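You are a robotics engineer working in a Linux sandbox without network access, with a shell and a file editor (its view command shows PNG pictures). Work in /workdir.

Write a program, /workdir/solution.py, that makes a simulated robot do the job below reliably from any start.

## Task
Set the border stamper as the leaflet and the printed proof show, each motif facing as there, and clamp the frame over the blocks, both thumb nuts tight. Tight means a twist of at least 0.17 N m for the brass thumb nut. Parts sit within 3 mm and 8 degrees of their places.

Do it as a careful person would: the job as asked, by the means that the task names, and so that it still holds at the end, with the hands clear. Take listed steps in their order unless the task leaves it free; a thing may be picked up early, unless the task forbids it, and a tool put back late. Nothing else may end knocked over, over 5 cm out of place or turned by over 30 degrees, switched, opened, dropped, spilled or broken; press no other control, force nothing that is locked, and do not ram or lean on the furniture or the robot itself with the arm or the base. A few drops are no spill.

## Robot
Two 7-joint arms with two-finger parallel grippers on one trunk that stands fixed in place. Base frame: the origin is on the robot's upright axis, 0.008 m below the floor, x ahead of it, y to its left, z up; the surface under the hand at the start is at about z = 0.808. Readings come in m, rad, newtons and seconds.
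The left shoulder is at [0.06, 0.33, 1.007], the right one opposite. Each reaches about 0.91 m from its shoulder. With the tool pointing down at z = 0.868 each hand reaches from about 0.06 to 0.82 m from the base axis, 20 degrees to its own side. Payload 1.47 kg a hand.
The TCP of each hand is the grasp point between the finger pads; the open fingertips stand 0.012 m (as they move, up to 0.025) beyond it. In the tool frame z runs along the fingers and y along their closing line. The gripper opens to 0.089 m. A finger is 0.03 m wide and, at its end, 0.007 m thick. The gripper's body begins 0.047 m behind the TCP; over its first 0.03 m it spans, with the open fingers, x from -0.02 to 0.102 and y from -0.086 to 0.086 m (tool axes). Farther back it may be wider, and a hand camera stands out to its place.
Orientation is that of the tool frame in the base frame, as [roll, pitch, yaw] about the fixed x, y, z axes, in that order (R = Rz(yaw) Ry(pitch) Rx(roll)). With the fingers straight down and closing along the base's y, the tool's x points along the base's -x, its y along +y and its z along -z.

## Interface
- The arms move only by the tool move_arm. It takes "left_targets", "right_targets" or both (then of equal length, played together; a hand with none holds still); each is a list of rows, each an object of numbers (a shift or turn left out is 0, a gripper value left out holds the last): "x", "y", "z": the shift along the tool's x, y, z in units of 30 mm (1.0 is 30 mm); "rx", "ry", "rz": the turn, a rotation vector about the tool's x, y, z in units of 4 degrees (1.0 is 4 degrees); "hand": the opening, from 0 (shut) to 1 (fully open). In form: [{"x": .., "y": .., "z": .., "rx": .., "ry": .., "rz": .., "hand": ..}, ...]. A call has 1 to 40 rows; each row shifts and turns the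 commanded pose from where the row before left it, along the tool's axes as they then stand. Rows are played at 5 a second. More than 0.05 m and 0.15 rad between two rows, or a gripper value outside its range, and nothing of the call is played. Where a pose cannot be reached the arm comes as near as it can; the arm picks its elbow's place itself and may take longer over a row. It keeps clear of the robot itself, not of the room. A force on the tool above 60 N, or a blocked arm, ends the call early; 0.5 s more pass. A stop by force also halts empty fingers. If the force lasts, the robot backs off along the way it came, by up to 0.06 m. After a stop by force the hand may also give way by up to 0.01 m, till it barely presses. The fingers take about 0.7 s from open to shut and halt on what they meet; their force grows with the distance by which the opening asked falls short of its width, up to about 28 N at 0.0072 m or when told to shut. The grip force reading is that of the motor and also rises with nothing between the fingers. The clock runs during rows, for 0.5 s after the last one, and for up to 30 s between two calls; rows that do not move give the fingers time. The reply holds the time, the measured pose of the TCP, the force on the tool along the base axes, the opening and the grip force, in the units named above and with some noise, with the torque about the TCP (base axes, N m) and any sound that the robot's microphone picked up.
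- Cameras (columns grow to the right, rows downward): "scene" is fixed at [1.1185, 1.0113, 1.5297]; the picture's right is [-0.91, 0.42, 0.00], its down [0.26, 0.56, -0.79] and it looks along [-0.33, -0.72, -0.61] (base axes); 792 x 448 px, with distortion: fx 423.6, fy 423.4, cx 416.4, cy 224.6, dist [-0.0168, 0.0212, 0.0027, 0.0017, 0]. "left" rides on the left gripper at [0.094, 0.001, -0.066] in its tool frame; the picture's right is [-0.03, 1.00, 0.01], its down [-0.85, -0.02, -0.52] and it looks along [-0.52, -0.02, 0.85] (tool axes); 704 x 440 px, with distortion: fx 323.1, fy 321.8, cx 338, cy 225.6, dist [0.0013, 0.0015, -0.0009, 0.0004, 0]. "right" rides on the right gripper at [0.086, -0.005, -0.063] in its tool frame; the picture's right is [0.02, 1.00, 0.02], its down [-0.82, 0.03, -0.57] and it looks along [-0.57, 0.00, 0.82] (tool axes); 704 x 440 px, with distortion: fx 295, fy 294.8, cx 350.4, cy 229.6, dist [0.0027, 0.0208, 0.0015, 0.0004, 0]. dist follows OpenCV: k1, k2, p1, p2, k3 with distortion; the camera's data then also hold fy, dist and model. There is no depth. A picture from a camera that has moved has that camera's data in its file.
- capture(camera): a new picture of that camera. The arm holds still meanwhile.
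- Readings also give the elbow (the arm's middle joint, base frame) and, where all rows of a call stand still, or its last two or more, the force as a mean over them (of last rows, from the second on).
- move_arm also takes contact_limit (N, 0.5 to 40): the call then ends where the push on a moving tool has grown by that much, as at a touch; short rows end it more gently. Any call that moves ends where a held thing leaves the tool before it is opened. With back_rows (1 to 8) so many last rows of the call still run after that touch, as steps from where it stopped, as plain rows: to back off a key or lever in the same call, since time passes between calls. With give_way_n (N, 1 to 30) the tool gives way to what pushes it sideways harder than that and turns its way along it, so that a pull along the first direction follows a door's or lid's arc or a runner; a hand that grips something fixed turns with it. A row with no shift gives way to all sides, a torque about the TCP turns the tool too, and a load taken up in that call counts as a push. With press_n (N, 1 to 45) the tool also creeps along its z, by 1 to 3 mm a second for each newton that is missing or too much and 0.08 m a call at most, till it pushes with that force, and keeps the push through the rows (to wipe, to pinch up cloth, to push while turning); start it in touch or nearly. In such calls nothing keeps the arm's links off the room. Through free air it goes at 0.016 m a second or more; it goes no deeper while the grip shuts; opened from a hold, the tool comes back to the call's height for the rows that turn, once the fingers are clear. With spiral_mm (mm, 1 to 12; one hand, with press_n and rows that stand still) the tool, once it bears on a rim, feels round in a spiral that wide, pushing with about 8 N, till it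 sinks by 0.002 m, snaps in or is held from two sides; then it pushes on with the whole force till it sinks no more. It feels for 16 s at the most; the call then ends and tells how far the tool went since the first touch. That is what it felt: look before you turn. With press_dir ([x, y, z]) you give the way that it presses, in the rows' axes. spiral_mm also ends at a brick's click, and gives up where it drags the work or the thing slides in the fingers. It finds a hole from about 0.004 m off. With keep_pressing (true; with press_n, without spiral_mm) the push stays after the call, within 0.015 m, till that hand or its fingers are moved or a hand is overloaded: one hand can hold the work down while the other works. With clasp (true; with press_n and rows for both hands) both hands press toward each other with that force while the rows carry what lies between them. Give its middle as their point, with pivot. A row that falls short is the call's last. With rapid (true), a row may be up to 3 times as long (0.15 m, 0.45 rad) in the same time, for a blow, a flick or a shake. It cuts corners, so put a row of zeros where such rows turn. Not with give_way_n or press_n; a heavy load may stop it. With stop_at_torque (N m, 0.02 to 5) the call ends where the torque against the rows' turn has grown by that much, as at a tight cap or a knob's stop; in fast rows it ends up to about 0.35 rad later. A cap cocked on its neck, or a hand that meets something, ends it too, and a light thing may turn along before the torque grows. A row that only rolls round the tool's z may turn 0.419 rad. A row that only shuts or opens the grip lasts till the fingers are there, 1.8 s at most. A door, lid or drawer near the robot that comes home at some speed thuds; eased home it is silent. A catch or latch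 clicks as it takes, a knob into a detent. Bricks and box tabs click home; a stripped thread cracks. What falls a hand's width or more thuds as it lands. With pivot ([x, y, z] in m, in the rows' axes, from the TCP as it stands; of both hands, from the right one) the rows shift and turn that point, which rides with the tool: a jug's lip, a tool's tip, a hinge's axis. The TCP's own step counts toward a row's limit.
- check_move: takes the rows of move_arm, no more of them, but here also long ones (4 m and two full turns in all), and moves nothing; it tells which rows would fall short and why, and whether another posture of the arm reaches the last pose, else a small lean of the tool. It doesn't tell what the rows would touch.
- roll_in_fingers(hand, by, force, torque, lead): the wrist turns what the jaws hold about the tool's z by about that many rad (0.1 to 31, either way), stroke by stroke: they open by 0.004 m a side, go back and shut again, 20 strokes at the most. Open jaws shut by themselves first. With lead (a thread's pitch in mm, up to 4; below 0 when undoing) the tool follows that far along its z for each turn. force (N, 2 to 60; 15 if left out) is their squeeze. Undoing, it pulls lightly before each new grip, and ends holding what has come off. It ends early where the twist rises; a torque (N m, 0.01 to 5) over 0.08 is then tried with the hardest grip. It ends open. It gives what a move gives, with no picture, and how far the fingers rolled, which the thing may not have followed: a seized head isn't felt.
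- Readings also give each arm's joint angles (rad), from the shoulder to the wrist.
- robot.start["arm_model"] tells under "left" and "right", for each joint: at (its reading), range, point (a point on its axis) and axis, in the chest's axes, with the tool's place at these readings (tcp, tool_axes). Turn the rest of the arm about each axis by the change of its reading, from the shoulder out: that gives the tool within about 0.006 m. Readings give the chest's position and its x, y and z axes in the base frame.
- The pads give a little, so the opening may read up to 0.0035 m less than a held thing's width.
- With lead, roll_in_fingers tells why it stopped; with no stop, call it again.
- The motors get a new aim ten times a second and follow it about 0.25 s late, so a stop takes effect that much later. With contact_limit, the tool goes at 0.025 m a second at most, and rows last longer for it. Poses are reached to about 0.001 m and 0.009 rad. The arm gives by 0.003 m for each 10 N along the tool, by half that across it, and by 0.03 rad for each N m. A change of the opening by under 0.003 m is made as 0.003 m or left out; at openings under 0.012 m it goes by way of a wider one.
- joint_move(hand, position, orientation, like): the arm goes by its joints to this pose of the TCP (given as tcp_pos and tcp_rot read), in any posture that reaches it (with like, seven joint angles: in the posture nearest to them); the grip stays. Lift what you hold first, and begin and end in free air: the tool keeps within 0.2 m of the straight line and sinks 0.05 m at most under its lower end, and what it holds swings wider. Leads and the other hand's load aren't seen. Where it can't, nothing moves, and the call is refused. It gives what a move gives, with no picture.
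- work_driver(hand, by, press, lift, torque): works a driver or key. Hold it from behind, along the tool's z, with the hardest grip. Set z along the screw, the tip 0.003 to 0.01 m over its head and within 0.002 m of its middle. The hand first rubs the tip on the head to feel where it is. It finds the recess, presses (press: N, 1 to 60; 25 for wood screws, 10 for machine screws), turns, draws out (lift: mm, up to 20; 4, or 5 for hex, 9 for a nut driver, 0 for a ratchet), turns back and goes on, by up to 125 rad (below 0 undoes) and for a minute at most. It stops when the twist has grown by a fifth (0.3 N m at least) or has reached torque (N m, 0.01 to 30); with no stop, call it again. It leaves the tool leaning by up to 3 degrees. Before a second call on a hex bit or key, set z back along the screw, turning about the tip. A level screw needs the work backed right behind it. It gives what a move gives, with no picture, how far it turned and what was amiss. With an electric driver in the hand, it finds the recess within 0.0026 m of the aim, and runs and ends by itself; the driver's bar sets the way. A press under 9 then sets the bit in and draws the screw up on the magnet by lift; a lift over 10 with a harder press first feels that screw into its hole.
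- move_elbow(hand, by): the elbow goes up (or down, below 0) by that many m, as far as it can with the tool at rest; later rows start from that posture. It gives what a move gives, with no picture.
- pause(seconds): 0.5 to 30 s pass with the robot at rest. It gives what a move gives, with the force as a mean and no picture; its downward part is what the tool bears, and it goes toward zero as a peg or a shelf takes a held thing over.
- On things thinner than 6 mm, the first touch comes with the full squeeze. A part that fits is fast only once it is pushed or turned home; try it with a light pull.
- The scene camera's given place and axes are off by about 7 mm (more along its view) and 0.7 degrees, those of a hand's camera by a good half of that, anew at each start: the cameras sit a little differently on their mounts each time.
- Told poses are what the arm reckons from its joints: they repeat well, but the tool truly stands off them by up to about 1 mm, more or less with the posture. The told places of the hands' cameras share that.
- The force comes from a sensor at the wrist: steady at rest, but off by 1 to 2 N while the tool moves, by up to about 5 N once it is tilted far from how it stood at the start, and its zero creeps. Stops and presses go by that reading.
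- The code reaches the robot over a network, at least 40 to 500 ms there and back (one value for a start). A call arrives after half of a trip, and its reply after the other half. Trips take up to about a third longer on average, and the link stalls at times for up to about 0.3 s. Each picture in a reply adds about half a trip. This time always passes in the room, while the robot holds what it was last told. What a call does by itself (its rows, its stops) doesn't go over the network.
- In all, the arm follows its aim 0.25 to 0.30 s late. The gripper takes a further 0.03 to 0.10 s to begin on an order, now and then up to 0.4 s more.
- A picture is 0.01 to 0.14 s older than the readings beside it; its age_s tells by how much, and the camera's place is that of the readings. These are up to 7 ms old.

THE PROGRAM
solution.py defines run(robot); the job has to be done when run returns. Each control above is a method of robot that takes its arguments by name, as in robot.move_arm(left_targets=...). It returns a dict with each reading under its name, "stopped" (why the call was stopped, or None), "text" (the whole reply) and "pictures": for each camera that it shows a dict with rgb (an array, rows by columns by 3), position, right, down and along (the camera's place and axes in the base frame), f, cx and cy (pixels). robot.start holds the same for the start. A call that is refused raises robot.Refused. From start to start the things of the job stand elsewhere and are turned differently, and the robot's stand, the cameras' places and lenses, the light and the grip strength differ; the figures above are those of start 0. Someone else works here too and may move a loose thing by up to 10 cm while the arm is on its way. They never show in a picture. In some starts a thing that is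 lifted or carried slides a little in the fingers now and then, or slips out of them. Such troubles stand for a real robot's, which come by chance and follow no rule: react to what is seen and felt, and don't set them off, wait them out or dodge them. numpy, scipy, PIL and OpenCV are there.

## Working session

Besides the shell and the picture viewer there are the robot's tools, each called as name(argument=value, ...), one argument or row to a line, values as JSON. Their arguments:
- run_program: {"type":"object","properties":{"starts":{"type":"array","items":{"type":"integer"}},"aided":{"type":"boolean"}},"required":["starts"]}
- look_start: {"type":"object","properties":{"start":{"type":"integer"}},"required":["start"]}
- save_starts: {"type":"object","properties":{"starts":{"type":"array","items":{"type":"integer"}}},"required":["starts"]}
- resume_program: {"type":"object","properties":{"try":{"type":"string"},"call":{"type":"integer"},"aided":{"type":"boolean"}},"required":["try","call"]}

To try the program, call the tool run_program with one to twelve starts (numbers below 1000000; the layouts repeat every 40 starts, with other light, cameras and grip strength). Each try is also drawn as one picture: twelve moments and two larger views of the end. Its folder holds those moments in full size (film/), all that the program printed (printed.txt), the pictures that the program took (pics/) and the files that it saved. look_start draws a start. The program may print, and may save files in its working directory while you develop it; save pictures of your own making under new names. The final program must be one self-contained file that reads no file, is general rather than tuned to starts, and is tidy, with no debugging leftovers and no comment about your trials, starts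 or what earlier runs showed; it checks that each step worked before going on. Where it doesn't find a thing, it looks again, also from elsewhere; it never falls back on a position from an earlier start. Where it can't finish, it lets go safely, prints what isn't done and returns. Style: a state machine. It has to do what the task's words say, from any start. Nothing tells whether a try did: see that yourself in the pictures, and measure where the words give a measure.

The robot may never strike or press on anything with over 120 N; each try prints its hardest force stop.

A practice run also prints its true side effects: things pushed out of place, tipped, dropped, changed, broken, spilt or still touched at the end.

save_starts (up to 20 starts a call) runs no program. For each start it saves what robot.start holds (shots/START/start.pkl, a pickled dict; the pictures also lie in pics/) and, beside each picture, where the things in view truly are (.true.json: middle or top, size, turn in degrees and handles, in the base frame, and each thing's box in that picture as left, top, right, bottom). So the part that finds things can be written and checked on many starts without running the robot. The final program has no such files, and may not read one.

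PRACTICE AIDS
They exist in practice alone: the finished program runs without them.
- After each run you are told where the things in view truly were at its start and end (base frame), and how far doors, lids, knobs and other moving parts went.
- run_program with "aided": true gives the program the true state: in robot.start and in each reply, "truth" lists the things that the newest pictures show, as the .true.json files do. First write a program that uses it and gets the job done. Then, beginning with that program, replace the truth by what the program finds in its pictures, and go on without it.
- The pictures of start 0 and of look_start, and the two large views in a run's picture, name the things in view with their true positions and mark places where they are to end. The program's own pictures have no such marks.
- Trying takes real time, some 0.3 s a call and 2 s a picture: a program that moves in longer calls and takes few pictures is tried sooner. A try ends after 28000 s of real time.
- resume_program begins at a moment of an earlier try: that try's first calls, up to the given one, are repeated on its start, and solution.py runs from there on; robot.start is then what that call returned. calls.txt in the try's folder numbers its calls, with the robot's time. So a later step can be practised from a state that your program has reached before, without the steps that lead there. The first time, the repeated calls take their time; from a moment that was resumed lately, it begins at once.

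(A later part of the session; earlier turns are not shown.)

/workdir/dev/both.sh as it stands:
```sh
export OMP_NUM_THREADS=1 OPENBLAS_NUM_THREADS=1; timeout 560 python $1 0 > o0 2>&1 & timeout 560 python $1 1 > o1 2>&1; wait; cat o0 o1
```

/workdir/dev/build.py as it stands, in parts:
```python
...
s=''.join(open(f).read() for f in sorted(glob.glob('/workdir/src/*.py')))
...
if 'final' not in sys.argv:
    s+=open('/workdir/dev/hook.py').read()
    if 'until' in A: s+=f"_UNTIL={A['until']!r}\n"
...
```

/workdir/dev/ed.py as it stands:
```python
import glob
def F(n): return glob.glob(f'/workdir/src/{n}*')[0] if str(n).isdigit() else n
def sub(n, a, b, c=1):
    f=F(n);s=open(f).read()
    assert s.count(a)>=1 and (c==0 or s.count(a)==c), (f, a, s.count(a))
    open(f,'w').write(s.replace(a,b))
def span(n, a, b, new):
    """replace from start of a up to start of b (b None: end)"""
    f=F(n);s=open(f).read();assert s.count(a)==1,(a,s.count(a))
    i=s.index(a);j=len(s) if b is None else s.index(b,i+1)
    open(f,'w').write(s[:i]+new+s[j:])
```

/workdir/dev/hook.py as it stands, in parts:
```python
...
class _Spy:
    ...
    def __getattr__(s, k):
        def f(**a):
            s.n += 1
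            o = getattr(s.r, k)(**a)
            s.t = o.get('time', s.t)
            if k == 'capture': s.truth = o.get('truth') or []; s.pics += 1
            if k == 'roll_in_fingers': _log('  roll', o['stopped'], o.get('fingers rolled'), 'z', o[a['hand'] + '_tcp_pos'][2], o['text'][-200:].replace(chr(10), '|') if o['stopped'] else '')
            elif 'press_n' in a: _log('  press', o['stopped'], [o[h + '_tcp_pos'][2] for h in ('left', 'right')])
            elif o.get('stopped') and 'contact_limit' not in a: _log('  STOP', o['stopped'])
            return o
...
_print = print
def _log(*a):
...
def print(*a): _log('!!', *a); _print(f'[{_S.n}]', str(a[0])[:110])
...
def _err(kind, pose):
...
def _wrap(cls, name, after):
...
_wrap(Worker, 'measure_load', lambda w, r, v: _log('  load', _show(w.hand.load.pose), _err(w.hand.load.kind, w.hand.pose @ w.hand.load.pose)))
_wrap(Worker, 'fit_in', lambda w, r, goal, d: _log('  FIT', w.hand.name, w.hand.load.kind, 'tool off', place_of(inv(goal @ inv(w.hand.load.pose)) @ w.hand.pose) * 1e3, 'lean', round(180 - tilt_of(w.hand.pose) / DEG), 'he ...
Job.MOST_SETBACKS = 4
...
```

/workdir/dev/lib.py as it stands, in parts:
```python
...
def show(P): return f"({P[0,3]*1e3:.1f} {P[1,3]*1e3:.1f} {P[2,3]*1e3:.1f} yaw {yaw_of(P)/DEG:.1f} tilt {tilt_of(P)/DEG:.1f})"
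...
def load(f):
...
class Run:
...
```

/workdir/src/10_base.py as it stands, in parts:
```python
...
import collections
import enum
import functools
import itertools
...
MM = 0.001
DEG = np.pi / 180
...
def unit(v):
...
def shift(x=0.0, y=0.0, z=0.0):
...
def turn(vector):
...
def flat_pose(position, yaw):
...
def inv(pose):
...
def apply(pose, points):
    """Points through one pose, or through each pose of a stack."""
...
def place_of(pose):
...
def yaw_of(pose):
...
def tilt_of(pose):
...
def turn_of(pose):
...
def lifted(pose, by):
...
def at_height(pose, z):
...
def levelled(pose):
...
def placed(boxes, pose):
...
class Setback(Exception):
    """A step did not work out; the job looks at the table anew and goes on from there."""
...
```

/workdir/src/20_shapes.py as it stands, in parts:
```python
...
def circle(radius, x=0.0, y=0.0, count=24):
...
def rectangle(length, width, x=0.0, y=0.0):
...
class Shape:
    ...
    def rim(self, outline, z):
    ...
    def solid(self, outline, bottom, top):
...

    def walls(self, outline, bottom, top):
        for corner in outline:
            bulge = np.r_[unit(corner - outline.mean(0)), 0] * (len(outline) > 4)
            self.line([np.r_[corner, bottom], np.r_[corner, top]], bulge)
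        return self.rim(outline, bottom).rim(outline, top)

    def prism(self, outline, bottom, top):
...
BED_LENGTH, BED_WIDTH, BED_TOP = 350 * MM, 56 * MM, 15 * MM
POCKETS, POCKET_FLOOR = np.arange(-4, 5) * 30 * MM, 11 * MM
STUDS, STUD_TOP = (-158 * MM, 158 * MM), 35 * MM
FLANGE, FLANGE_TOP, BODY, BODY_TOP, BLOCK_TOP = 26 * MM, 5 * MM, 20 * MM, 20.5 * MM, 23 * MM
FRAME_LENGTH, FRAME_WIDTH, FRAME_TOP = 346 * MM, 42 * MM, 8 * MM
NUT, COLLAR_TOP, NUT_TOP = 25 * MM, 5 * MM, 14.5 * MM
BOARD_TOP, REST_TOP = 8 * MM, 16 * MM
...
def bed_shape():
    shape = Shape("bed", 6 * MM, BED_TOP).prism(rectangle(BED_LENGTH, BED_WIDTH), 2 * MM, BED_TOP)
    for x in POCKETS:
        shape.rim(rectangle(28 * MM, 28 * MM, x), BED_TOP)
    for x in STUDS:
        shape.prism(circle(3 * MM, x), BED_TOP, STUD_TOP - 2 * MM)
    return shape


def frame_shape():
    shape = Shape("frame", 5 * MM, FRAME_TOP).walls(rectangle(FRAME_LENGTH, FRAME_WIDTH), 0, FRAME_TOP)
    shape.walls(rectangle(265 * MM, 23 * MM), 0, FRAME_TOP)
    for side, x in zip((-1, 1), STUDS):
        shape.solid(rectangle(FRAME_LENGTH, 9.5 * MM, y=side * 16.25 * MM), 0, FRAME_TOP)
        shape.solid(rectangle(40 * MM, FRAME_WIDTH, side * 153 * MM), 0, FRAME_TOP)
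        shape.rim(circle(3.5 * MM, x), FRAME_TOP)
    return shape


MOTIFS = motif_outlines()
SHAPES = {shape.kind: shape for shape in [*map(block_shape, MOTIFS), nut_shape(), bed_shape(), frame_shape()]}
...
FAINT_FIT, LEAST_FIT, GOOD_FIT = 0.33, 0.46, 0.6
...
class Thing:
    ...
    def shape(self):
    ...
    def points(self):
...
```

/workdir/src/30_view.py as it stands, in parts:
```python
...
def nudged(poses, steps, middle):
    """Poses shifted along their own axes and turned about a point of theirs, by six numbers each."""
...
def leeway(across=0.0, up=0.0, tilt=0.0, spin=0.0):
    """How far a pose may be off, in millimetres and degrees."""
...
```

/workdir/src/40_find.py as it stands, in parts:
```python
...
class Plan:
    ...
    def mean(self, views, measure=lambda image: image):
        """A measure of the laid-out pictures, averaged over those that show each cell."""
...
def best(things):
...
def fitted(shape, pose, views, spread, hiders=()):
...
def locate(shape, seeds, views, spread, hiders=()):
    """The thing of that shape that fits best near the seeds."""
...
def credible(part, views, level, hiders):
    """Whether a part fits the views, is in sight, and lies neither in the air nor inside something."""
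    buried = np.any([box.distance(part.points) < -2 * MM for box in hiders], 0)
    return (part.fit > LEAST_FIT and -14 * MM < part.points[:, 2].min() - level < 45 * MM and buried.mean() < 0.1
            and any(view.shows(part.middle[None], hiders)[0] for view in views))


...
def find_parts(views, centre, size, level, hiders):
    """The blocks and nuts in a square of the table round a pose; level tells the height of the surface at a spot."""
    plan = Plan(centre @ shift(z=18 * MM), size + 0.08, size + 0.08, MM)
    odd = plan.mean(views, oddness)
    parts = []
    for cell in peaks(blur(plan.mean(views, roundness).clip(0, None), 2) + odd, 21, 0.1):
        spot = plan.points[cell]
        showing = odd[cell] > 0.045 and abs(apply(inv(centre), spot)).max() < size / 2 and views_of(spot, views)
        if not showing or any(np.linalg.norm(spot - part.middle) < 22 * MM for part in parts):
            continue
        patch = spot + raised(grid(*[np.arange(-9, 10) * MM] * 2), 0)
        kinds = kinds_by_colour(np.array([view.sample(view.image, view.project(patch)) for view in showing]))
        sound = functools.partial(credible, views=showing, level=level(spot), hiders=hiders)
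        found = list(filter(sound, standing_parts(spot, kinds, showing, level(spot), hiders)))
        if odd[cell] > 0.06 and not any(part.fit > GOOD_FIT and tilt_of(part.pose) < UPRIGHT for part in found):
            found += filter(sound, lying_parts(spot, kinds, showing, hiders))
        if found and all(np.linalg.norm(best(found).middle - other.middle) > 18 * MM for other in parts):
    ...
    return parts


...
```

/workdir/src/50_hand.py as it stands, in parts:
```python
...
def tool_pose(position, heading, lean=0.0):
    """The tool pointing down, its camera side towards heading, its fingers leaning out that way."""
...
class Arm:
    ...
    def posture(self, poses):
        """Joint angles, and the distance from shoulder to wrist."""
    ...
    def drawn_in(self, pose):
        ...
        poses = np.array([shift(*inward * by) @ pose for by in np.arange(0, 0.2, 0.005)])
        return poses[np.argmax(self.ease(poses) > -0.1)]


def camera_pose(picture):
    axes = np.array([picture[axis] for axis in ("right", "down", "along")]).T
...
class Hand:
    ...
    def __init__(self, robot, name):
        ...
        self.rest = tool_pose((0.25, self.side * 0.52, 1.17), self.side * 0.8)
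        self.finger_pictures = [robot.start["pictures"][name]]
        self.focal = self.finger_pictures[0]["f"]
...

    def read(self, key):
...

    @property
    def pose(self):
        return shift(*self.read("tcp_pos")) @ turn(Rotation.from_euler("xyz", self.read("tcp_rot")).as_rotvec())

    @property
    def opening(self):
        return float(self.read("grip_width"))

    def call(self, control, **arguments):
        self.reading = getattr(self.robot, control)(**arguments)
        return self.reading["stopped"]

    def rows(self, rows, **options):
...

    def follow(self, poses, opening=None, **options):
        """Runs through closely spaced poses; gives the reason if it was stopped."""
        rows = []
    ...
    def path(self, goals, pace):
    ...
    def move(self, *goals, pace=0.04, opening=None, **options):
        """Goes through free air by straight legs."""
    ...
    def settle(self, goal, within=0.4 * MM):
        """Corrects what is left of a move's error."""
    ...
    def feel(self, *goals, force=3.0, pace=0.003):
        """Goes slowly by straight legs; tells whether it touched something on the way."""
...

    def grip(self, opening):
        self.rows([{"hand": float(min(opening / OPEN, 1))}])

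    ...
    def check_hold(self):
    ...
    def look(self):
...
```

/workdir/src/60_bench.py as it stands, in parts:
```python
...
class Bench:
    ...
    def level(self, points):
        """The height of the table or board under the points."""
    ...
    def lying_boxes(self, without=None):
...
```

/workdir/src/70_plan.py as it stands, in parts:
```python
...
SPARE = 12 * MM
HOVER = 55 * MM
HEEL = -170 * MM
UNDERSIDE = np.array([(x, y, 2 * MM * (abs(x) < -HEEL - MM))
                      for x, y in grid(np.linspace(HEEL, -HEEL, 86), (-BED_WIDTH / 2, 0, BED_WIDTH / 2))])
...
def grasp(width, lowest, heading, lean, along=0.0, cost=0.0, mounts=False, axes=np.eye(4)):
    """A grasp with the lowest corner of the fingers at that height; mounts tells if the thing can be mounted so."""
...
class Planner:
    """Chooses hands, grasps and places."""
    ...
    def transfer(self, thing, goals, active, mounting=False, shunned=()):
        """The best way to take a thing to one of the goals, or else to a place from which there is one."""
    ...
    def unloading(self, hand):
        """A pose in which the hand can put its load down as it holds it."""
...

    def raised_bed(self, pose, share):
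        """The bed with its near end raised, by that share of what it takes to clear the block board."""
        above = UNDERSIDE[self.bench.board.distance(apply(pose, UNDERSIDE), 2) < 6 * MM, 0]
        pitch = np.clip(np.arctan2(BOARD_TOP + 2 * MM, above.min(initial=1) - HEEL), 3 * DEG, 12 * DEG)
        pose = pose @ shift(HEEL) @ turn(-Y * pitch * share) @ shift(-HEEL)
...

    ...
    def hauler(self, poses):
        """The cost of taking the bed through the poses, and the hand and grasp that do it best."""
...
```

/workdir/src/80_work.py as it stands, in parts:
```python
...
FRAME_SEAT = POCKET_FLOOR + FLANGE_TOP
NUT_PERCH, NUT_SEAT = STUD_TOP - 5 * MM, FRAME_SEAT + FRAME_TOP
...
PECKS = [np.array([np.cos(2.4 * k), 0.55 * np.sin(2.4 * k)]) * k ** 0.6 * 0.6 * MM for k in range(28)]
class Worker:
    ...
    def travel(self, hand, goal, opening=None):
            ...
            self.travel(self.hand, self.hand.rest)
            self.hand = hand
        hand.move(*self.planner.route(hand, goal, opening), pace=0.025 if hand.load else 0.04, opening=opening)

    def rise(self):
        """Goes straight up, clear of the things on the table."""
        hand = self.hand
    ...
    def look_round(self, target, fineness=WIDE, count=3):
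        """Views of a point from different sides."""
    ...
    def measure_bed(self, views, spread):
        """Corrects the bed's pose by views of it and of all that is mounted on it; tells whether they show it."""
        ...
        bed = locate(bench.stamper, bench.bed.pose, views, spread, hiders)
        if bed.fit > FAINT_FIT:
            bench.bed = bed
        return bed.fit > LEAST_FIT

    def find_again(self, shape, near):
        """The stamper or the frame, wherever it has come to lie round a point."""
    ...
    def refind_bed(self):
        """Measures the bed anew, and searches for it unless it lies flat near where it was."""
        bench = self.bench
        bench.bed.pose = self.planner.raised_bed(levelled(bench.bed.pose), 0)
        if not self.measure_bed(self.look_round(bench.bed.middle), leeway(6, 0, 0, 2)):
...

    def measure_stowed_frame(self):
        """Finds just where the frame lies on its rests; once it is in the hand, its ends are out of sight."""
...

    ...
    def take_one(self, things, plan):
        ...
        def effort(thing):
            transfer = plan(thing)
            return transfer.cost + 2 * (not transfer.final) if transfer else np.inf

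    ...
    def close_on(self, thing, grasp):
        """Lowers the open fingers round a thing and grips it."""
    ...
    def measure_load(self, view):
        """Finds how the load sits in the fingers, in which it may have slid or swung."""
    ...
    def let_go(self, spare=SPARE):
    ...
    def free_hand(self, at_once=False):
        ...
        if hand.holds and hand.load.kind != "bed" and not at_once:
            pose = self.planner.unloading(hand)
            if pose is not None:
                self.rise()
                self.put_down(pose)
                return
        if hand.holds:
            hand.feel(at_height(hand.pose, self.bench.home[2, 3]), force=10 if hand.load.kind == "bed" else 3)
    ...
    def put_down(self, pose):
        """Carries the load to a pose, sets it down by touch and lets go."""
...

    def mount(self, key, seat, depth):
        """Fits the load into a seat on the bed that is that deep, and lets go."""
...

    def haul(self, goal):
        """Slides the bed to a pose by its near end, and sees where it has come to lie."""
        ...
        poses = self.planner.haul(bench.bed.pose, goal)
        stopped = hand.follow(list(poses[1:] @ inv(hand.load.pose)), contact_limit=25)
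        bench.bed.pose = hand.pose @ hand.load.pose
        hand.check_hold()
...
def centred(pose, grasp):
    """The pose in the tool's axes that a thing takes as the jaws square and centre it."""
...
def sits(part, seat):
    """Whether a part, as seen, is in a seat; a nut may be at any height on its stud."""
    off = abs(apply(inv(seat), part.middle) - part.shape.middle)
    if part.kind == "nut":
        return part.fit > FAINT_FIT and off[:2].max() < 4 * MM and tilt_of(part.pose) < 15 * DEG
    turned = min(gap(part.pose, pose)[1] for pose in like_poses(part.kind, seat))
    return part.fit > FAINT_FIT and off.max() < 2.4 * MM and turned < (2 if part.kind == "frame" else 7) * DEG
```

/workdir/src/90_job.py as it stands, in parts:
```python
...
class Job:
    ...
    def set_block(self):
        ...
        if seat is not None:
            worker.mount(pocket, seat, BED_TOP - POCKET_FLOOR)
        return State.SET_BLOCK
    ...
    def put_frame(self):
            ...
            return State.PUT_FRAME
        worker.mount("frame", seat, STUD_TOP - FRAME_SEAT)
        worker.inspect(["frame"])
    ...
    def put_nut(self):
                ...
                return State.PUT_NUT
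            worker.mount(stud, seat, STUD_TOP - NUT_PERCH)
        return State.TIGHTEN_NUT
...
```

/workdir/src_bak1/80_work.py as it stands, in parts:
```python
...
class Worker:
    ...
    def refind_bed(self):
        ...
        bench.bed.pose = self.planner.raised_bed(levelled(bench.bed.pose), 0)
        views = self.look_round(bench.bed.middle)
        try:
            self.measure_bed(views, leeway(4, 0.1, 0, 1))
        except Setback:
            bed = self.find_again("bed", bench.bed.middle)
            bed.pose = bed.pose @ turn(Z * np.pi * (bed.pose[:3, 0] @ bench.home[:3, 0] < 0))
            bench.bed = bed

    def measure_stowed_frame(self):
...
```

```bash
cd /workdir/dev && python - <<'EOF'
from ed import *
H='/workdir/dev/hook.py'
sub(H,"            s.t = o.get('time', s.t)\n","""            s.t = o.get('time', s.t)
            if 'left_joint angles' in o:
                with open('joints.txt', 'a') as f: _print(s.n, *[x for h in ('left', 'right') for x in list(o[h + '_joint angles']) + list(o[h + '_tcp_pos'])], file=f)
""")
EOF
cat > x2.py <<'EOF'
def _experiment(j):
    w = j.worker; b = j.bench
    poses = w.planner.haul(b.bed.pose, j.work_place); cost, h, g = w.planner.hauler(poses)
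    g = grasp(BED_WIDTH, 0 * MM, yaw_of(g.pose), 40 * DEG, STUDS[1])
    w.travel(h, lifted(b.bed.pose @ g.pose, HOVER), g.width + SPARE); w.measure_bed([h.look()], leeway(1.5, 0, 0, .3))
    t = b.bed.pose @ g.pose
    h.move(lifted(t, 20 * MM), pace=.01, opening=0.061); h.settle(lifted(t, 20 * MM)); h.feel(lifted(t, -10 * MM), pace=.001)
    h.move(lifted(h.pose, 2 * MM), pace=.001); _log('above nominal', (h.pose[2, 3] - t[2, 3]) * 1e3)
    h.grip(0); h.load = Thing('bed', centred(inv(h.pose) @ b.bed.pose, g.pose))
    def rep(k):
        F = h.read('contact_force'); h.look(); _log(k, h.reading['stopped'], F, h.read('contact_force'), f'{h.opening * 1e3:.1f}', _err('bed', h.pose @ h.load.pose), f'{tilt_of(h.pose @ h.load.pose) / DEG:.1f}')
    rep('gripped')
    P = list(w.planner.haul(b.bed.pose, j.work_place)[1:] @ inv(h.load.pose))
    h.follow(P[:11]); rep('up')
    for k in range(2): h.call('pause', seconds=10); rep('wait')
    h.follow(P[11:22]); rep('40 mm/s')
    h.call('pause', seconds=10); rep('wait')
    h.follow(P[23:48:2]); rep('80 mm/s')
    h.follow(P[48:]); rep('down')
EOF
cd ..; python dev/build.py resume=019_start2:174 extra=x2.py
```

```text
2063 lines
```

resume_program(
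  try="019_start2",
  call=174,
  aided=true,
)

```text
start 2: the program ran to its end; ended at 416 s after 33 calls; force stops 0; side effects: none; picture: runs/023_start2/film.png
truly, at the start (base frame, m): stamper bed middle [0.715, 0.251, 0.812], turned -90.0 degrees; green leaf block middle [0.723, 0.03, 0.815], turned -137.0 degrees; blue flower block middle [0.621, -0.18, 0.815], turned -94.0 degrees; green leaf block middle [0.658, -0.109, 0.815], turned 34.0 degrees; yellow diamond block middle [0.584, -0.227, 0.806], turned 102.0 degrees; red heart block middle [0.6, -0.113, 0.815], turned 68.0 degrees; yellow diamond block middle [0.732, -0.065, 0.815], turned 67.0 degrees; green leaf block middle [0.64, -0.238, 0.806], turned 87.0 degrees; blue flower block middle [0.682, -0.054, 0.815], turned 144.0 degrees; green leaf block middle [0.727, -0.225, 0.806], turned 169.0 degrees; clamp frame middle [0.614, 0.213, 0.81], turned -155.0 degrees; brass thumb nut middle [0.794, -0.147, 0.802], turned 17.0 degrees; brass thumb nut middle [0.604, 0.011, 0.81], turned 96.0 degrees; proof board middle [0.6, 0.232, 0.803], turned -83.0 degrees; block board middle [0.678, -0.082, 0.799], turned -84.0 degrees
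truly, at the end (base frame, m): stamper bed middle [0.711, 0.153, 0.816], turned -91.0 degrees; green leaf block middle [0.578, 0.162, 0.814], turned -120.0 degrees; blue flower block middle [0.621, -0.18, 0.815], turned -94.0 degrees; green leaf block middle [0.615, -0.05, 0.815], turned -90.0 degrees; yellow diamond block middle [0.584, -0.227, 0.806], turned 102.0 degrees; red heart block middle [0.6, -0.113, 0.815], turned 68.0 degrees; yellow diamond block middle [0.583, 0.102, 0.814], turned 90.0 degrees; green leaf block middle [0.64, -0.238, 0.806], turned 87.0 degrees; blue flower block middle [0.66, -0.293, 0.806], turned -90.0 degrees; green leaf block middle [0.595, -0.286, 0.806], turned 119.0 degrees; clamp frame middle [0.622, 0.236, 0.815], turned -83.0 degrees; brass thumb nut middle [0.794, -0.147, 0.802], turned 17.0 degrees; brass thumb nut middle [0.604, 0.011, 0.81], turned 96.0 degrees; block board middle [0.678, -0.082, 0.799], turned -84.0 degrees; silicone iron rest middle [0.982, -0.032, 0.798], turned 7.0 degrees; wooden clapper middle [0.979, -0.178, 0.816], turned -175.0 degrees
CRASH Refused('row 1 steps farther than a row can; nothing moved') ['call', 'f', 'call', '_answer']
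```

```bash
cd /workdir && dev/lg 023_start2 0 999 220; echo "Job.MOST_SETBACKS = 1" > dev/x2.py; python dev/build.py resume=019_start1:422 extra=x2.py
```

```text
[4 p1] bed True (1.3 1.6 0.0 y-0.3 t0.0) 0.73 err[-0.3 -0.3 -0.6] y-0.4 t0
[10 p1] feel True [ 0.5 -0.6 10.3] -0.15 [-0.8 1. 0.9]
[11 p1] above nominal 2.0344248505979046
[14 p2] gripped None [-6. -2.4 2.6] [-6.5 -2.5 1.3] 56.1 err[ 0.5 0. -1.1] y-0.4 t0 0.1
[17 p3] up None [-0.9 -1.1 -7.9] [-0.9 -1.6 -7.9] 56.1 err[ 0. -0.4 -2.4] y-0.3 t3 3.3
[20 p4] wait None [-1.2 -1.9 -7.8] [-1.1 -1.8 -7.8] 56.1 err[ 0. -0.3 -2.4] y-0.3 t3 3.3
[23 p5] wait None [-0.7 -1.6 -7.9] [-0.9 -1.5 -7.9] 56.1 err[ 0. -0.3 -2.4] y-0.3 t3 3.3
[26 p6] 40 mm/s None [-1.2 6.5 -8.3] [-1.1 6. -7.6] 56.1 err[-1.3 -8. 4.9] y0.8 t2 2.4
[29 p7] wait None [-0.8 6.1 -7.8] [-0.8 5.9 -7.7] 56.1 err[-1.3 -8.1 4.9] y0.8 t2 2.4
[30 p7] STOP stopped in row 5 (right hand): the held thing left the tool; the commanded pose is now the measured one
[32 p8] 80 mm/s None [0.1 0.8 0. ] [-0.3 1.1 0.5] 0.0 err[ 3.6 -53.5 5.4] y0.2 t2 3.2
[33 p8] Traceback (most recent call last):
[33 p8] end cpu 2
2045 lines
```

resume_program(
  try="019_start1",
  call=422,
)

```text
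start 1: the program ran to its end; ended at 826 s after 34 calls; force stops 0; side effects: none; picture: runs/024_start1/film.png
truly, at the start (base frame, m): stamper bed middle [0.746, 0.228, 0.811], turned -131.0 degrees; green leaf block middle [0.515, -0.031, 0.813], turned -74.0 degrees; blue flower block middle [0.621, -0.007, 0.805], turned -115.0 degrees; green leaf block middle [0.442, -0.066, 0.813], turned 91.0 degrees; yellow diamond block middle [0.466, -0.204, 0.805], turned -124.0 degrees; red heart block middle [0.538, -0.121, 0.805], turned 164.0 degrees; yellow diamond block middle [0.572, -0.077, 0.805], turned -27.0 degrees; green leaf block middle [0.303, -0.121, 0.805], turned 88.0 degrees; blue flower block middle [0.549, 0.097, 0.81], turned 55.0 degrees; green leaf block middle [0.556, 0.031, 0.813], turned -104.0 degrees; clamp frame middle [0.653, 0.284, 0.814], turned -130.0 degrees; brass thumb nut middle [0.325, -0.016, 0.806], turned -126.0 degrees; brass thumb nut middle [0.372, -0.063, 0.809], turned 57.0 degrees; block board middle [0.472, -0.007, 0.797], turned -128.0 degrees; filling cup middle [0.526, -0.365, 0.841], turned -1.0 degrees; wooden clapper middle [0.606, -0.287, 0.816], turned -32.0 degrees
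truly, at the end (base frame, m): stamper bed middle [0.524, -0.016, 0.817], turned -134.0 degrees; green leaf block middle [0.565, 0.027, 0.821], turned -134.0 degrees; blue flower block middle [0.587, 0.048, 0.821], turned 46.0 degrees; green leaf block middle [0.608, 0.07, 0.821], turned 46.0 degrees; yellow diamond block middle [0.504, -0.038, 0.822], turned 46.0 degrees; red heart block middle [0.524, -0.017, 0.822], turned -134.0 degrees; yellow diamond block middle [0.545, 0.005, 0.821], turned -134.0 degrees; green leaf block middle [0.441, -0.103, 0.823], turned -134.0 degrees; blue flower block middle [0.462, -0.081, 0.822], turned -134.0 degrees; green leaf block middle [0.483, -0.06, 0.822], turned 46.0 degrees; clamp frame middle [0.653, 0.284, 0.814], turned -130.0 degrees; brass thumb nut middle [0.325, -0.016, 0.806], turned -126.0 degrees; brass thumb nut middle [0.372, -0.063, 0.809], turned 57.0 degrees
truly, parts that move: trigger turns from 0 (shut) to 17 (open) degrees: -0 at the start, -0 to -0 on the way, -0 at the end; filler flap turns from 0 (shut) to 125 (open) degrees: 0 at the start, 0 to 0 on the way, 0 at the end; heat dial turns from 0 (shut) to 270 (open) degrees: 0 at the start, 0 to 0 on the way, 0 at the end
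[26] COUNT_PARTS: the left hand did not arrive: out of reach
[30] RECOVER: the left hand did not arrive: out of reach
[34] Not done: 1 blocks are not set; the frame is not on; 2 of the nuts are not tight; the stamper is not back in i
```

```bash
cd /workdir && grep SHORT runs/024_start1/log.txt | cut -c1-500; cut -d' ' -f1-11 runs/024_start1/joints.txt | awk 'NR%2==0' | head -12
```

```text
[26 p8 812s]   SHORT left (254.9 35.8 944.7 y-56.5 t138.5) goal (253.8 35.3 883.3 y-56.7 t138.0) n 3 joints [3.06, 2.051, -1.908, 2.791, 1.408, 1.41, -0.539] elbow [-202.9  259.   886.9] ['left hand out of reach, approached as far as the arm can: row 8 (row 8: joint 1, 2 at its end (1 is at the shoulder); short by 0.031 m and 0.0 rad)', "left joints allow a turn about the tool's z of: [2.443, -3.491]"]
[30 p8 818s]   SHORT left (320.7 24.9 943.3 y-52.4 t146.2) goal (477.7 2.5 939.3 y-44.9 t163.5) n 1 joints [2.733, 1.696, -1.948, 2.641, 1.438, 1.286, -0.756] elbow [-190.1  169.1  990. ] ["left hand out of reach, approached as far as the arm can: row 2 (row 2: the arm would meet the robot's body; short by 0.007 m and 0.017 rad)", "left joints allow a turn about the tool's z of: [2.269, -0.524]"]
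2 2.276 -0.267 -2.135 2.283 0.084 0.562 -0.698 0.5405 0.2279 0.854
5 2.69 -0.195 -2.342 2.25 -0.644 0.686 -0.002 0.5351 0.2039 0.8591
8 2.71 -0.564 -2.321 1.719 -0.403 1.276 -0.216 0.5618 0.2083 0.8727
11 2.457 0.387 -2.229 2.459 0.752 0.89 -1.002 0.4468 0.178 0.9207
14 2.552 0.478 -2.478 2.78 1.395 0.857 -2.119 0.4176 0.2193 0.8883
17 2.459 0.929 -1.89 2.55 0.89 0.841 -0.867 0.4148 0.1337 0.9121
20 2.829 1.014 -1.993 2.588 1.049 1.026 -0.613 0.3046 0.0317 0.9175
23 2.71 0.681 -2.243 2.669 1.215 1.103 -0.991 0.3348 0.0777 0.9102
26 3.06 2.051 -1.908 2.791 1.408 1.41 -0.539 0.2549 0.0358 0.9447
28 3.06 2.049 -1.909 2.789 1.408 1.41 -0.539 0.2548 0.0357 0.9447
30 2.733 1.696 -1.948 2.641 1.438 1.286 -0.756 0.3207 0.0249 0.9433
32 2.731 1.696 -1.948 2.641 1.438 1.286 -0.756 0.3207 0.0249 0.9433
```

```bash
cd /workdir/dev && cat > x2.py <<'EOF'
def _experiment(j):
    w = j.worker; b = j.bench
    poses = w.planner.haul(b.bed.pose, j.work_place); cost, h, g = w.planner.hauler(poses)
    def rep(k):
        F = h.read('contact_force'); h.look(); _log(k, h.reading['stopped'], F, h.read('contact_force'), f'{h.opening * 1e3:.1f}', _err('bed', h.pose @ h.load.pose), f'{tilt_of(h.pose @ h.load.pose) / DEG:.1f}')
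    def capacity(g):
        w.travel(h, lifted(b.bed.pose @ g.pose, HOVER), g.width + SPARE); w.close_on(b.bed, g); z = h.pose[2, 3]; out = []
        d = h.pose[:3, :3].T @ (-Z * 1.2 * MM) / .03
        for k in range(9):
            h.rows([dict(zip('xyz', map(float, d))), {}, {}]); out.append(f"{(z - h.pose[2, 3]) * 1e3:.1f}:{h.read('contact_force')[2]:.0f}")
        _log('CAP', *out); w.let_go()
    capacity(grasp(BED_WIDTH, 6 * MM, yaw_of(g.pose), 40 * DEG, STUDS[1]))
    g = grasp(BED_WIDTH, 2 * MM, yaw_of(g.pose), 40 * DEG, STUDS[1])
    w.travel(h, lifted(b.bed.pose @ g.pose, HOVER), g.width + SPARE); w.measure_bed([h.look()], leeway(1.5, 0, 0, .3)); w.close_on(b.bed, g)
    rep('gripped')
    P = list(w.planner.haul(b.bed.pose, j.work_place)[1:] @ inv(h.load.pose))
    h.follow(P[:11]); rep('up')
    for k in range(11, len(P), 11):
        if h.follow(h.path(P[k:k + 11], .002)): break
        rep('10 mm/s')
    w.let_go(); b.bed.pose = j.work_place; w.refind_bed()
    capacity(grasp(BED_WIDTH, 3 * MM, yaw_of(g.pose), 0, STUDS[1]))
EOF
cd ..; python dev/build.py resume=019_start2:174 extra=x2.py
```

```text
2066 lines
```

resume_program(
  try="019_start2",
  call=174,
  aided=true,
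)

```text
start 2: the program ran to its end; ended at 478 s after 71 calls; force stops 0; side effects: none; picture: runs/025_start2/film.png
truly, at the start (base frame, m): stamper bed middle [0.715, 0.251, 0.812], turned -90.0 degrees; green leaf block middle [0.723, 0.03, 0.815], turned -137.0 degrees; blue flower block middle [0.621, -0.18, 0.815], turned -94.0 degrees; green leaf block middle [0.658, -0.109, 0.815], turned 34.0 degrees; yellow diamond block middle [0.584, -0.227, 0.806], turned 102.0 degrees; red heart block middle [0.6, -0.113, 0.815], turned 68.0 degrees; yellow diamond block middle [0.732, -0.065, 0.815], turned 67.0 degrees; green leaf block middle [0.64, -0.238, 0.806], turned 87.0 degrees; blue flower block middle [0.682, -0.054, 0.815], turned 144.0 degrees; green leaf block middle [0.727, -0.225, 0.806], turned 169.0 degrees; clamp frame middle [0.614, 0.213, 0.81], turned -155.0 degrees; brass thumb nut middle [0.794, -0.147, 0.802], turned 17.0 degrees; brass thumb nut middle [0.604, 0.011, 0.81], turned 96.0 degrees; proof board middle [0.6, 0.232, 0.803], turned -83.0 degrees; block board middle [0.678, -0.082, 0.799], turned -84.0 degrees
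truly, at the end (base frame, m): stamper bed middle [0.721, -0.044, 0.818], turned -87.0 degrees; green leaf block middle [0.578, 0.162, 0.814], turned -120.0 degrees; blue flower block middle [0.621, -0.18, 0.815], turned -94.0 degrees; green leaf block middle [0.615, -0.05, 0.815], turned -90.0 degrees; yellow diamond block middle [0.584, -0.227, 0.806], turned 102.0 degrees; red heart block middle [0.6, -0.113, 0.815], turned 68.0 degrees; yellow diamond block middle [0.583, 0.102, 0.814], turned 90.0 degrees; green leaf block middle [0.64, -0.238, 0.806], turned 87.0 degrees; blue flower block middle [0.66, -0.293, 0.806], turned -90.0 degrees; green leaf block middle [0.595, -0.286, 0.806], turned 119.0 degrees; clamp frame middle [0.622, 0.236, 0.815], turned -83.0 degrees; brass thumb nut middle [0.794, -0.147, 0.802], turned 17.0 degrees; brass thumb nut middle [0.604, 0.011, 0.81], turned 96.0 degrees; block board middle [0.678, -0.082, 0.799], turned -84.0 degrees; filling cup middle [0.886, -0.305, 0.842], turned 121.0 degrees; wooden clapper middle [0.979, -0.178, 0.816], turned -175.0 degrees
```

```bash
cd /workdir && dev/lg 025_start2 0 999 220
```

```text
[4 p0] feel False [ 0.7 -0.4 0.3] 0.05 [-0.3 0.5 0.7]
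[5 p0] held bed 56.1 (106.9 -0.0 132.2 y180.0 t140.2)
[14 p0] CAP 0.1:0 0.4:3 0.7:3 1.1:4 1.6:5 2.1:10 2.5:10 3.0:10 3.7:12
[19 p1] bed True (1.1 1.1 0.0 y-0.5 t0.0) 0.72 err[ 0.3 -0.1 -0.6] y0.4 t0
[21 p1] feel False [-0.3 0.1 -0.7] -0.08 [-0.9 1. 0.1]
[22 p1] held bed 56.1 (109.5 -0.0 128.4 y180.0 t140.0)
[24 p2] gripped None [-1.3 1.6 0.5] [-3.7 -1. 1.8] 56.1 err[ 0.5 -0.1 -1. ] y0.1 t0 0.2
[27 p3] up None [-1.1 -2.2 -8.4] [-0.2 -1.6 -8.4] 56.1 err[ 0.7 -0.4 -1.8] y-0.4 t3 3.1
[31 p4] 10 mm/s None [-0.6 6.5 -8. ] [-0.6 6.6 -8.3] 56.1 err[-0.2 -0.6 3.1] y0.7 t3 2.1
[35 p5] 10 mm/s None [-0.3 7. -8.3] [-0.3 6.8 -8.3] 56.1 err[ 0. -1. 0.2] y0.4 t3 3.2
[39 p6] 10 mm/s None [-0.8 6. -8.2] [-0.9 5.9 -8.1] 56.1 err[ 0.3 -1.4 0.9] y0.2 t4 4.2
[42 p7] 10 mm/s None [-1.2 4.9 -7.9] [-1.3 4.9 -7.9] 56.1 err[ 0.7 -1.4 -0.3] y0.1 t5 5.6
[45 p8] 10 mm/s None [-0.2 4.5 -2.7] [-1.6 3.6 -0.5] 56.1 err[ 0.6 -1.3 0.1] y-0.1 t0 0.4
[56 p11] bed True (295.4 8.5 6.0 y3.0 t0.0) 0.73 err[-0.2 0.6 -0.6] y-0.2 t0
[59 p11] feel False [0.6 0. 0.1] 0.13 [-0.7 0.9 0.8]
[60 p11] held bed 56.1 (158.2 -0.0 24.9 y180.0 t179.9)
[69 p11] CAP 0.2:4 0.2:6 0.2:8 0.2:9 0.2:10 0.2:12 0.3:14 0.4:17 0.6:15
```

```bash
cd /workdir/dev && python - <<'EOF'
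from ed import *
sub(20,'np.arange(-4, 5) * 30 * MM, 11 * MM','np.arange(-4, 5) * 30 * MM, 10.5 * MM')
sub(20,'''.prism(rectangle(BED_LENGTH, BED_WIDTH), 2 * MM, BED_TOP)
''','''.walls(rectangle(BED_LENGTH, BED_WIDTH), 2 * MM, BED_TOP)
    shape.solid(rectangle(BED_LENGTH, BED_WIDTH), 2 * MM, POCKET_FLOOR)
''')
sub(20,'''    for x in STUDS:
        shape.prism(circle(3 * MM, x), BED_TOP, STUD_TOP - 2 * MM)
    return shape
''','''    for x in STUDS:
        shape.prism(circle(3 * MM, x), BED_TOP, STUD_TOP - 2 * MM)
    return shape.surround((BED_LENGTH, BED_WIDTH), (268 * MM, 28 * MM), 2 * MM, BED_TOP)
''')
span(20,'    for side, x in zip((-1, 1), STUDS):','MOTIFS = motif','''    for x in STUDS:
        shape.rim(circle(3.5 * MM, x), FRAME_TOP)
    return shape.surround((FRAME_LENGTH, FRAME_WIDTH), WINDOW, 0, FRAME_TOP)


''')
sub(20,'rectangle(265 * MM, 23 * MM)','rectangle(*WINDOW)')
sub(20,'FRAME_LENGTH, FRAME_WIDTH, FRAME_TOP = 346 * MM, 42 * MM, 8 * MM','FRAME_LENGTH, FRAME_WIDTH, FRAME_TOP, WINDOW = 346 * MM, 42 * MM, 8 * MM, (265 * MM, 23 * MM)')
sub(20,'''    def walls(self''','''    def surround(self, outer, inner, bottom, top):
        """Four solids that fill the space between two rectangles."""
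        (x, y), (length, width) = np.add(outer, inner) / 4, np.subtract(outer, inner) / 2
        for side in (-1, 1):
            self.solid(rectangle(outer[0], width, y=side * y), bottom, top)
            self.solid(rectangle(length, outer[1], x=side * x), bottom, top)
        return self

    def walls(self''')
sub(40,'''    return (part.fit > LEAST_FIT and -14 * MM < part.points[:, 2].min() - level < 45 * MM and buried.mean() < 0.1
''','''    height = part.points[:, 2].min() - level(part.points).min()
    return (part.fit > LEAST_FIT and -6 * MM < height < 50 * MM and buried.mean() < 0.1
''')
sub(40,'views=showing, level=level(spot), hiders','views=showing, level=level, hiders')
# arm
sub(50,'''        self.finger_pictures = [robot''','''        self.ready = tool_pose((0.45, self.side * 0.33, 1.18), 0)
        self.finger_pictures = [robot''')
sub(50,'''    def call(self, control''','''    @property
    def twisted(self):
        """Whether the shoulder has wound far off the posture that Arm reckons with."""
        return abs(self.read("joint angles")[0] - self.arm.posture(self.pose)[0][0]) > 1.3

    def untwist(self):
        self.call("joint_move", hand=self.name, position=place_of(self.ready).tolist(),
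                  orientation=Rotation.from_matrix(self.ready[:3, :3]).as_euler("xyz").tolist(),
                  like=self.arm.posture(self.ready)[0].tolist())

    def call(self, control''')
sub(50,'''    def grip(self, opening):''','''    def feel_round(self):
        """Presses down in a spiral till the load sinks into a hole."""
        self.rows([{}] * 3, press_n=8, spiral_mm=3, press_dir=(-self.pose[2, :3]).tolist())

    def grip(self, opening):''')
sub(80,'''            self.hand = hand
        hand.move(''','''            self.hand = hand
        if hand.twisted and not hand.load:
            hand.follow(hand.path(self.planner.route(hand, hand.ready), 0.04))
            hand.untwist()
        hand.move(''')
# bed
sub(70,'''    def raised_bed(self''','''    def pitched_bed(self, pose, pitch):
        """The bed over a level pose, with its near end raised by that angle, let down till it touches."""
        pose = pose @ shift(HEEL) @ turn(-Y * pitch) @ shift(-HEEL)
        underside = apply(pose, UNDERSIDE)
        return lifted(pose, (self.bench.level(underside) - underside[:, 2]).max())

    def resting_bed(self, pose):
        """The bed as it comes to lie at a place, maybe with one end on a board."""
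        return min((self.pitched_bed(levelled(pose), pitch) for pitch in np.arange(0, 3, 0.05) * DEG), key=lambda one: one[2, 3])

    def raised_bed(self''')
span(70,'        pitch = np.clip(np.arctan2(BOARD_TOP','    def haul(','''        pitch = np.arctan2(BOARD_TOP + 2 * MM, above.min(initial=1) - HEEL)
        return self.pitched_bed(pose, np.clip(pitch, 3 * DEG, 12 * DEG) * share)

''')
sub(70,'grasp(BED_WIDTH, 3 * MM,','grasp(BED_WIDTH, 2 * MM,')
span(80,'        bench.bed.pose = self.planner.raised_bed(levelled','    def measure_stowed_frame','''        views = self.look_round(bench.bed.middle)
        bench.bed.pose = self.planner.resting_bed(bench.bed.pose)
        self.measure_bed(views, leeway(6, 0, 0, 2))
        pocket_apart = [self.planner.resting_bed(bench.bed.pose @ shift(x)) for x in POCKETS[2:-2]]
        bed = best(fitted(bench.stamper, pose, views, leeway(2, 0, 0, 0.5), bench.lying_boxes()) for pose in pocket_apart)
        bench.bed = bed if bed.fit > GOOD_FIT else best([bed, self.find_again(bench.stamper, bed.middle)])

''')
span(80,'        stopped = hand.follow(list(poses[1:]','        bench.bed.pose = hand.pose @','''        stopped = hand.follow(hand.path(poses[1:] @ inv(hand.load.pose), HAUL_PACE), contact_limit=25)
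''')
sub(80,'PECKS = ','HAUL_PACE = 1.7 * MM    # any faster, and the jerks of its rubber feet work the bed out of the fingers\nPECKS = ')
span(80,'    def mount(self','    def haul(','''    def mount(self, key, seat):
        """Fits the load into a seat on the bed and lets go."""
        hand, kind = self.hand, self.hand.load.kind
        for _ in range(3):
            seated = self.aim(seat)
            if self.press_in(seated) if kind in MOTIFS else self.slip_on(seated, STUD_TOP - seat[2, 3]):
                self.bench.mounted[key] = Thing(kind, seat)
                self.let_go()
                return
            hand.move(lifted(hand.pose, 20 * MM), pace=0.005)
        raise Setback(f"the {kind} did not go into its place")

    def aim(self, seat):
        """Holds the load over a seat on the bed and sees both in one picture; gives the tool's pose at the seat."""
        hand, bench = self.hand, self.bench
        self.travel(hand, bench.bed.pose @ at_height(seat, STUD_TOP + 14 * MM) @ inv(hand.load.pose))
        view = hand.look()
        hand.check_hold()
        self.measure_load(view)
        if not self.measure_bed([view], leeway(2.5, 0, 0, 0.7)):
            raise Setback("the bed is not where it was")
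        return bench.bed.pose @ seat @ inv(hand.load.pose)

    def press_in(self, seated):
        """Lowers a block by touch, and feels for the pocket if it lands on the rim; tells whether it is in."""
        hand = self.hand
        hand.feel(at_height(seated, hand.pose[2, 3]), lifted(seated, 10 * MM))
        hand.feel(lifted(seated, 8 * MM), lifted(seated, -3 * MM), force=2.2, pace=0.0012)
        if MM < hand.pose[2, 3] - seated[2, 3] < 9 * MM:
            hand.feel_round()
        hand.check_hold()
        return hand.pose[2, 3] - seated[2, 3] < 2 * MM

    def slip_on(self, seated, depth):
        """Lowers the load onto the studs by touch, ever farther round the aim; tells whether it sank by that depth.

        The arm strays a little on each way down, and by much the same each time; the next try allows for that.
        """
        hand, stray = self.hand, np.zeros(6)
        along = unit(seated[:3, 0] * (1, 1, 0))
        for x, y in PECKS:
            aimed = shift(*x * along + y * np.cross(Z, along)) @ seated
            tool = nudged(aimed, -stray, np.zeros(3))[0]
            clear = lifted(tool, depth + 3 * MM)
            hand.feel(at_height(hand.pose, clear[2, 3]), clear, lifted(tool, -3 * MM), force=2.2, pace=0.0012)
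            hand.check_hold()
            if hand.pose[2, 3] - seated[2, 3] < depth - 1.8 * MM:
                hand.feel(at_height(hand.pose, seated[2, 3] - 3 * MM), force=6, pace=0.0015)
                if hand.pose[2, 3] - seated[2, 3] < 2.4 * MM:
                    return True
            off = inv(at_height(aimed, hand.pose[2, 3])) @ hand.pose
            stray += 0.6 * np.r_[place_of(off), turn_of(off)]
        return False

''')
sub(90,'worker.mount(pocket, seat, BED_TOP - POCKET_FLOOR)','worker.mount(pocket, seat)')
sub(90,'worker.mount("frame", seat, STUD_TOP - FRAME_SEAT)','worker.mount("frame", seat)')
sub(90,'worker.mount(stud, seat, STUD_TOP - NUT_PERCH)','worker.mount(stud, seat)')
sub(80,'''        if bed.fit > FAINT_FIT:
            bench.bed = bed
        return bed.fit > LEAST_FIT''','''        if bed.fit > FAINT_FIT:
            bench.bed = bed
        return bed is bench.bed''')
sub(80,'''return transfer.cost + 2 * (not transfer.final) if''','''return transfer.cost + 2 * (not transfer.final) + 3 * (thing.fit < GOOD_FIT) if''')
sub(80,'''    off = abs(apply(inv(seat), part.middle) - part.shape.middle)
    if part.kind == "nut":
        return part.fit > FAINT_FIT and off[:2].max() < 4 * MM and tilt_of(part.pose) < 15 * DEG
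''','''    x, y, z = apply(inv(seat), part.middle) - part.shape.middle
    if part.kind == "nut":
        return part.fit > FAINT_FIT and np.hypot(x, y) < 4 * MM and tilt_of(part.pose) < 15 * DEG
''')
sub(80,'off.max() < 2.4 * MM and','max(abs(x), abs(y), z) < 2.6 * MM and')
sub(80,'''            pose = self.planner.unloading(hand)
            if pose is not None:
                self.rise()
                self.put_down(pose)
                return
''','''            with contextlib.suppress(Setback):
                self.rise()
                self.put_down(self.planner.unloading(hand))
                return
''')
sub(10,'import enum\n','import contextlib\nimport enum\n')
sub(70,'''                return pose
        return None

    def route''','''                return pose
        raise Setback(f"there is no room for the {thing.kind}")

    def route''')
H='/workdir/dev/hook.py'
span(H,"_wrap(Worker, 'fit_in'","Job.MOST","""for _m in ('press_in', 'slip_on'): _wrap(Worker, _m, lambda w, r, seated, *a: _log('  FIT', r, w.hand.name, w.hand.load.kind, 'tool off', place_of(inv(seated) @ w.hand.pose) * 1e3, 'lean', round(180 - tilt_of(w.hand.pose) / DEG), 'head', round(yaw_of(inv(w.bench.bed.pose) @ w.hand.pose) / DEG)))
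_wrap(Hand, 'untwist', lambda h, r: _log('  UNTWIST', h.name, h.read('joint angles')))
""")
sub(H,"elif 'press_n' in a: _log('  press', o['stopped'],","elif 'press_n' in a: _log('  press', str(o['stopped'])[30:80],")
EOF
cat > t.py <<'EOF'
from lib import *
rng=np.random.default_rng(1)
for s in (0,1,3)[int(sys.argv[1])::2]:
    R=Run(f'019_start{s}');out=[]
    ns=[n for n in range(2,len(R.looks)) if R.looks[n-1]['load'] and not R.looks[n-2]['load']]
    for n in ns:
        b=R.bench(n);L=R.looks[n-1];v=[R.view(n)];b.loose=[];b.frame=None
        for t in b.mounted.values(): t.pose[2,3]-=.5*MM
        pl=Planner(b,[]);b.bed.pose=pl.resting_bed(b.bed.pose)
        hid=placed(Thing(*L['load']).boxes,L['pose'])
        ref=locate(b.stamper,b.bed.pose,v,leeway(1,0,0,.25),hid);r=[]
        for k in range(3):
            p=ref.pose@flat_pose((*rng.uniform(-5,5,2)*MM,0),rng.uniform(-1.2,1.2)*DEG)
            t=locate(b.stamper,p,v,leeway(2.5,0,0,.7),hid);q=apply(inv(ref.pose),place_of(L['pose']))
            r.append(f"{np.linalg.norm(apply(t.pose,q)-apply(ref.pose,q))*1e3:.1f}"+(f"({t.fit:.2f})" if abs(t.fit-ref.fit)>.03 else ''))
        out.append(f"{ref.fit:.2f}: "+' '.join(r))
    print(s,show(inv(b.home)@b.bed.pose),' | '.join(out))
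EOF
./both.sh t.py
```

```text
bash: ./both.sh: Permission denied
```

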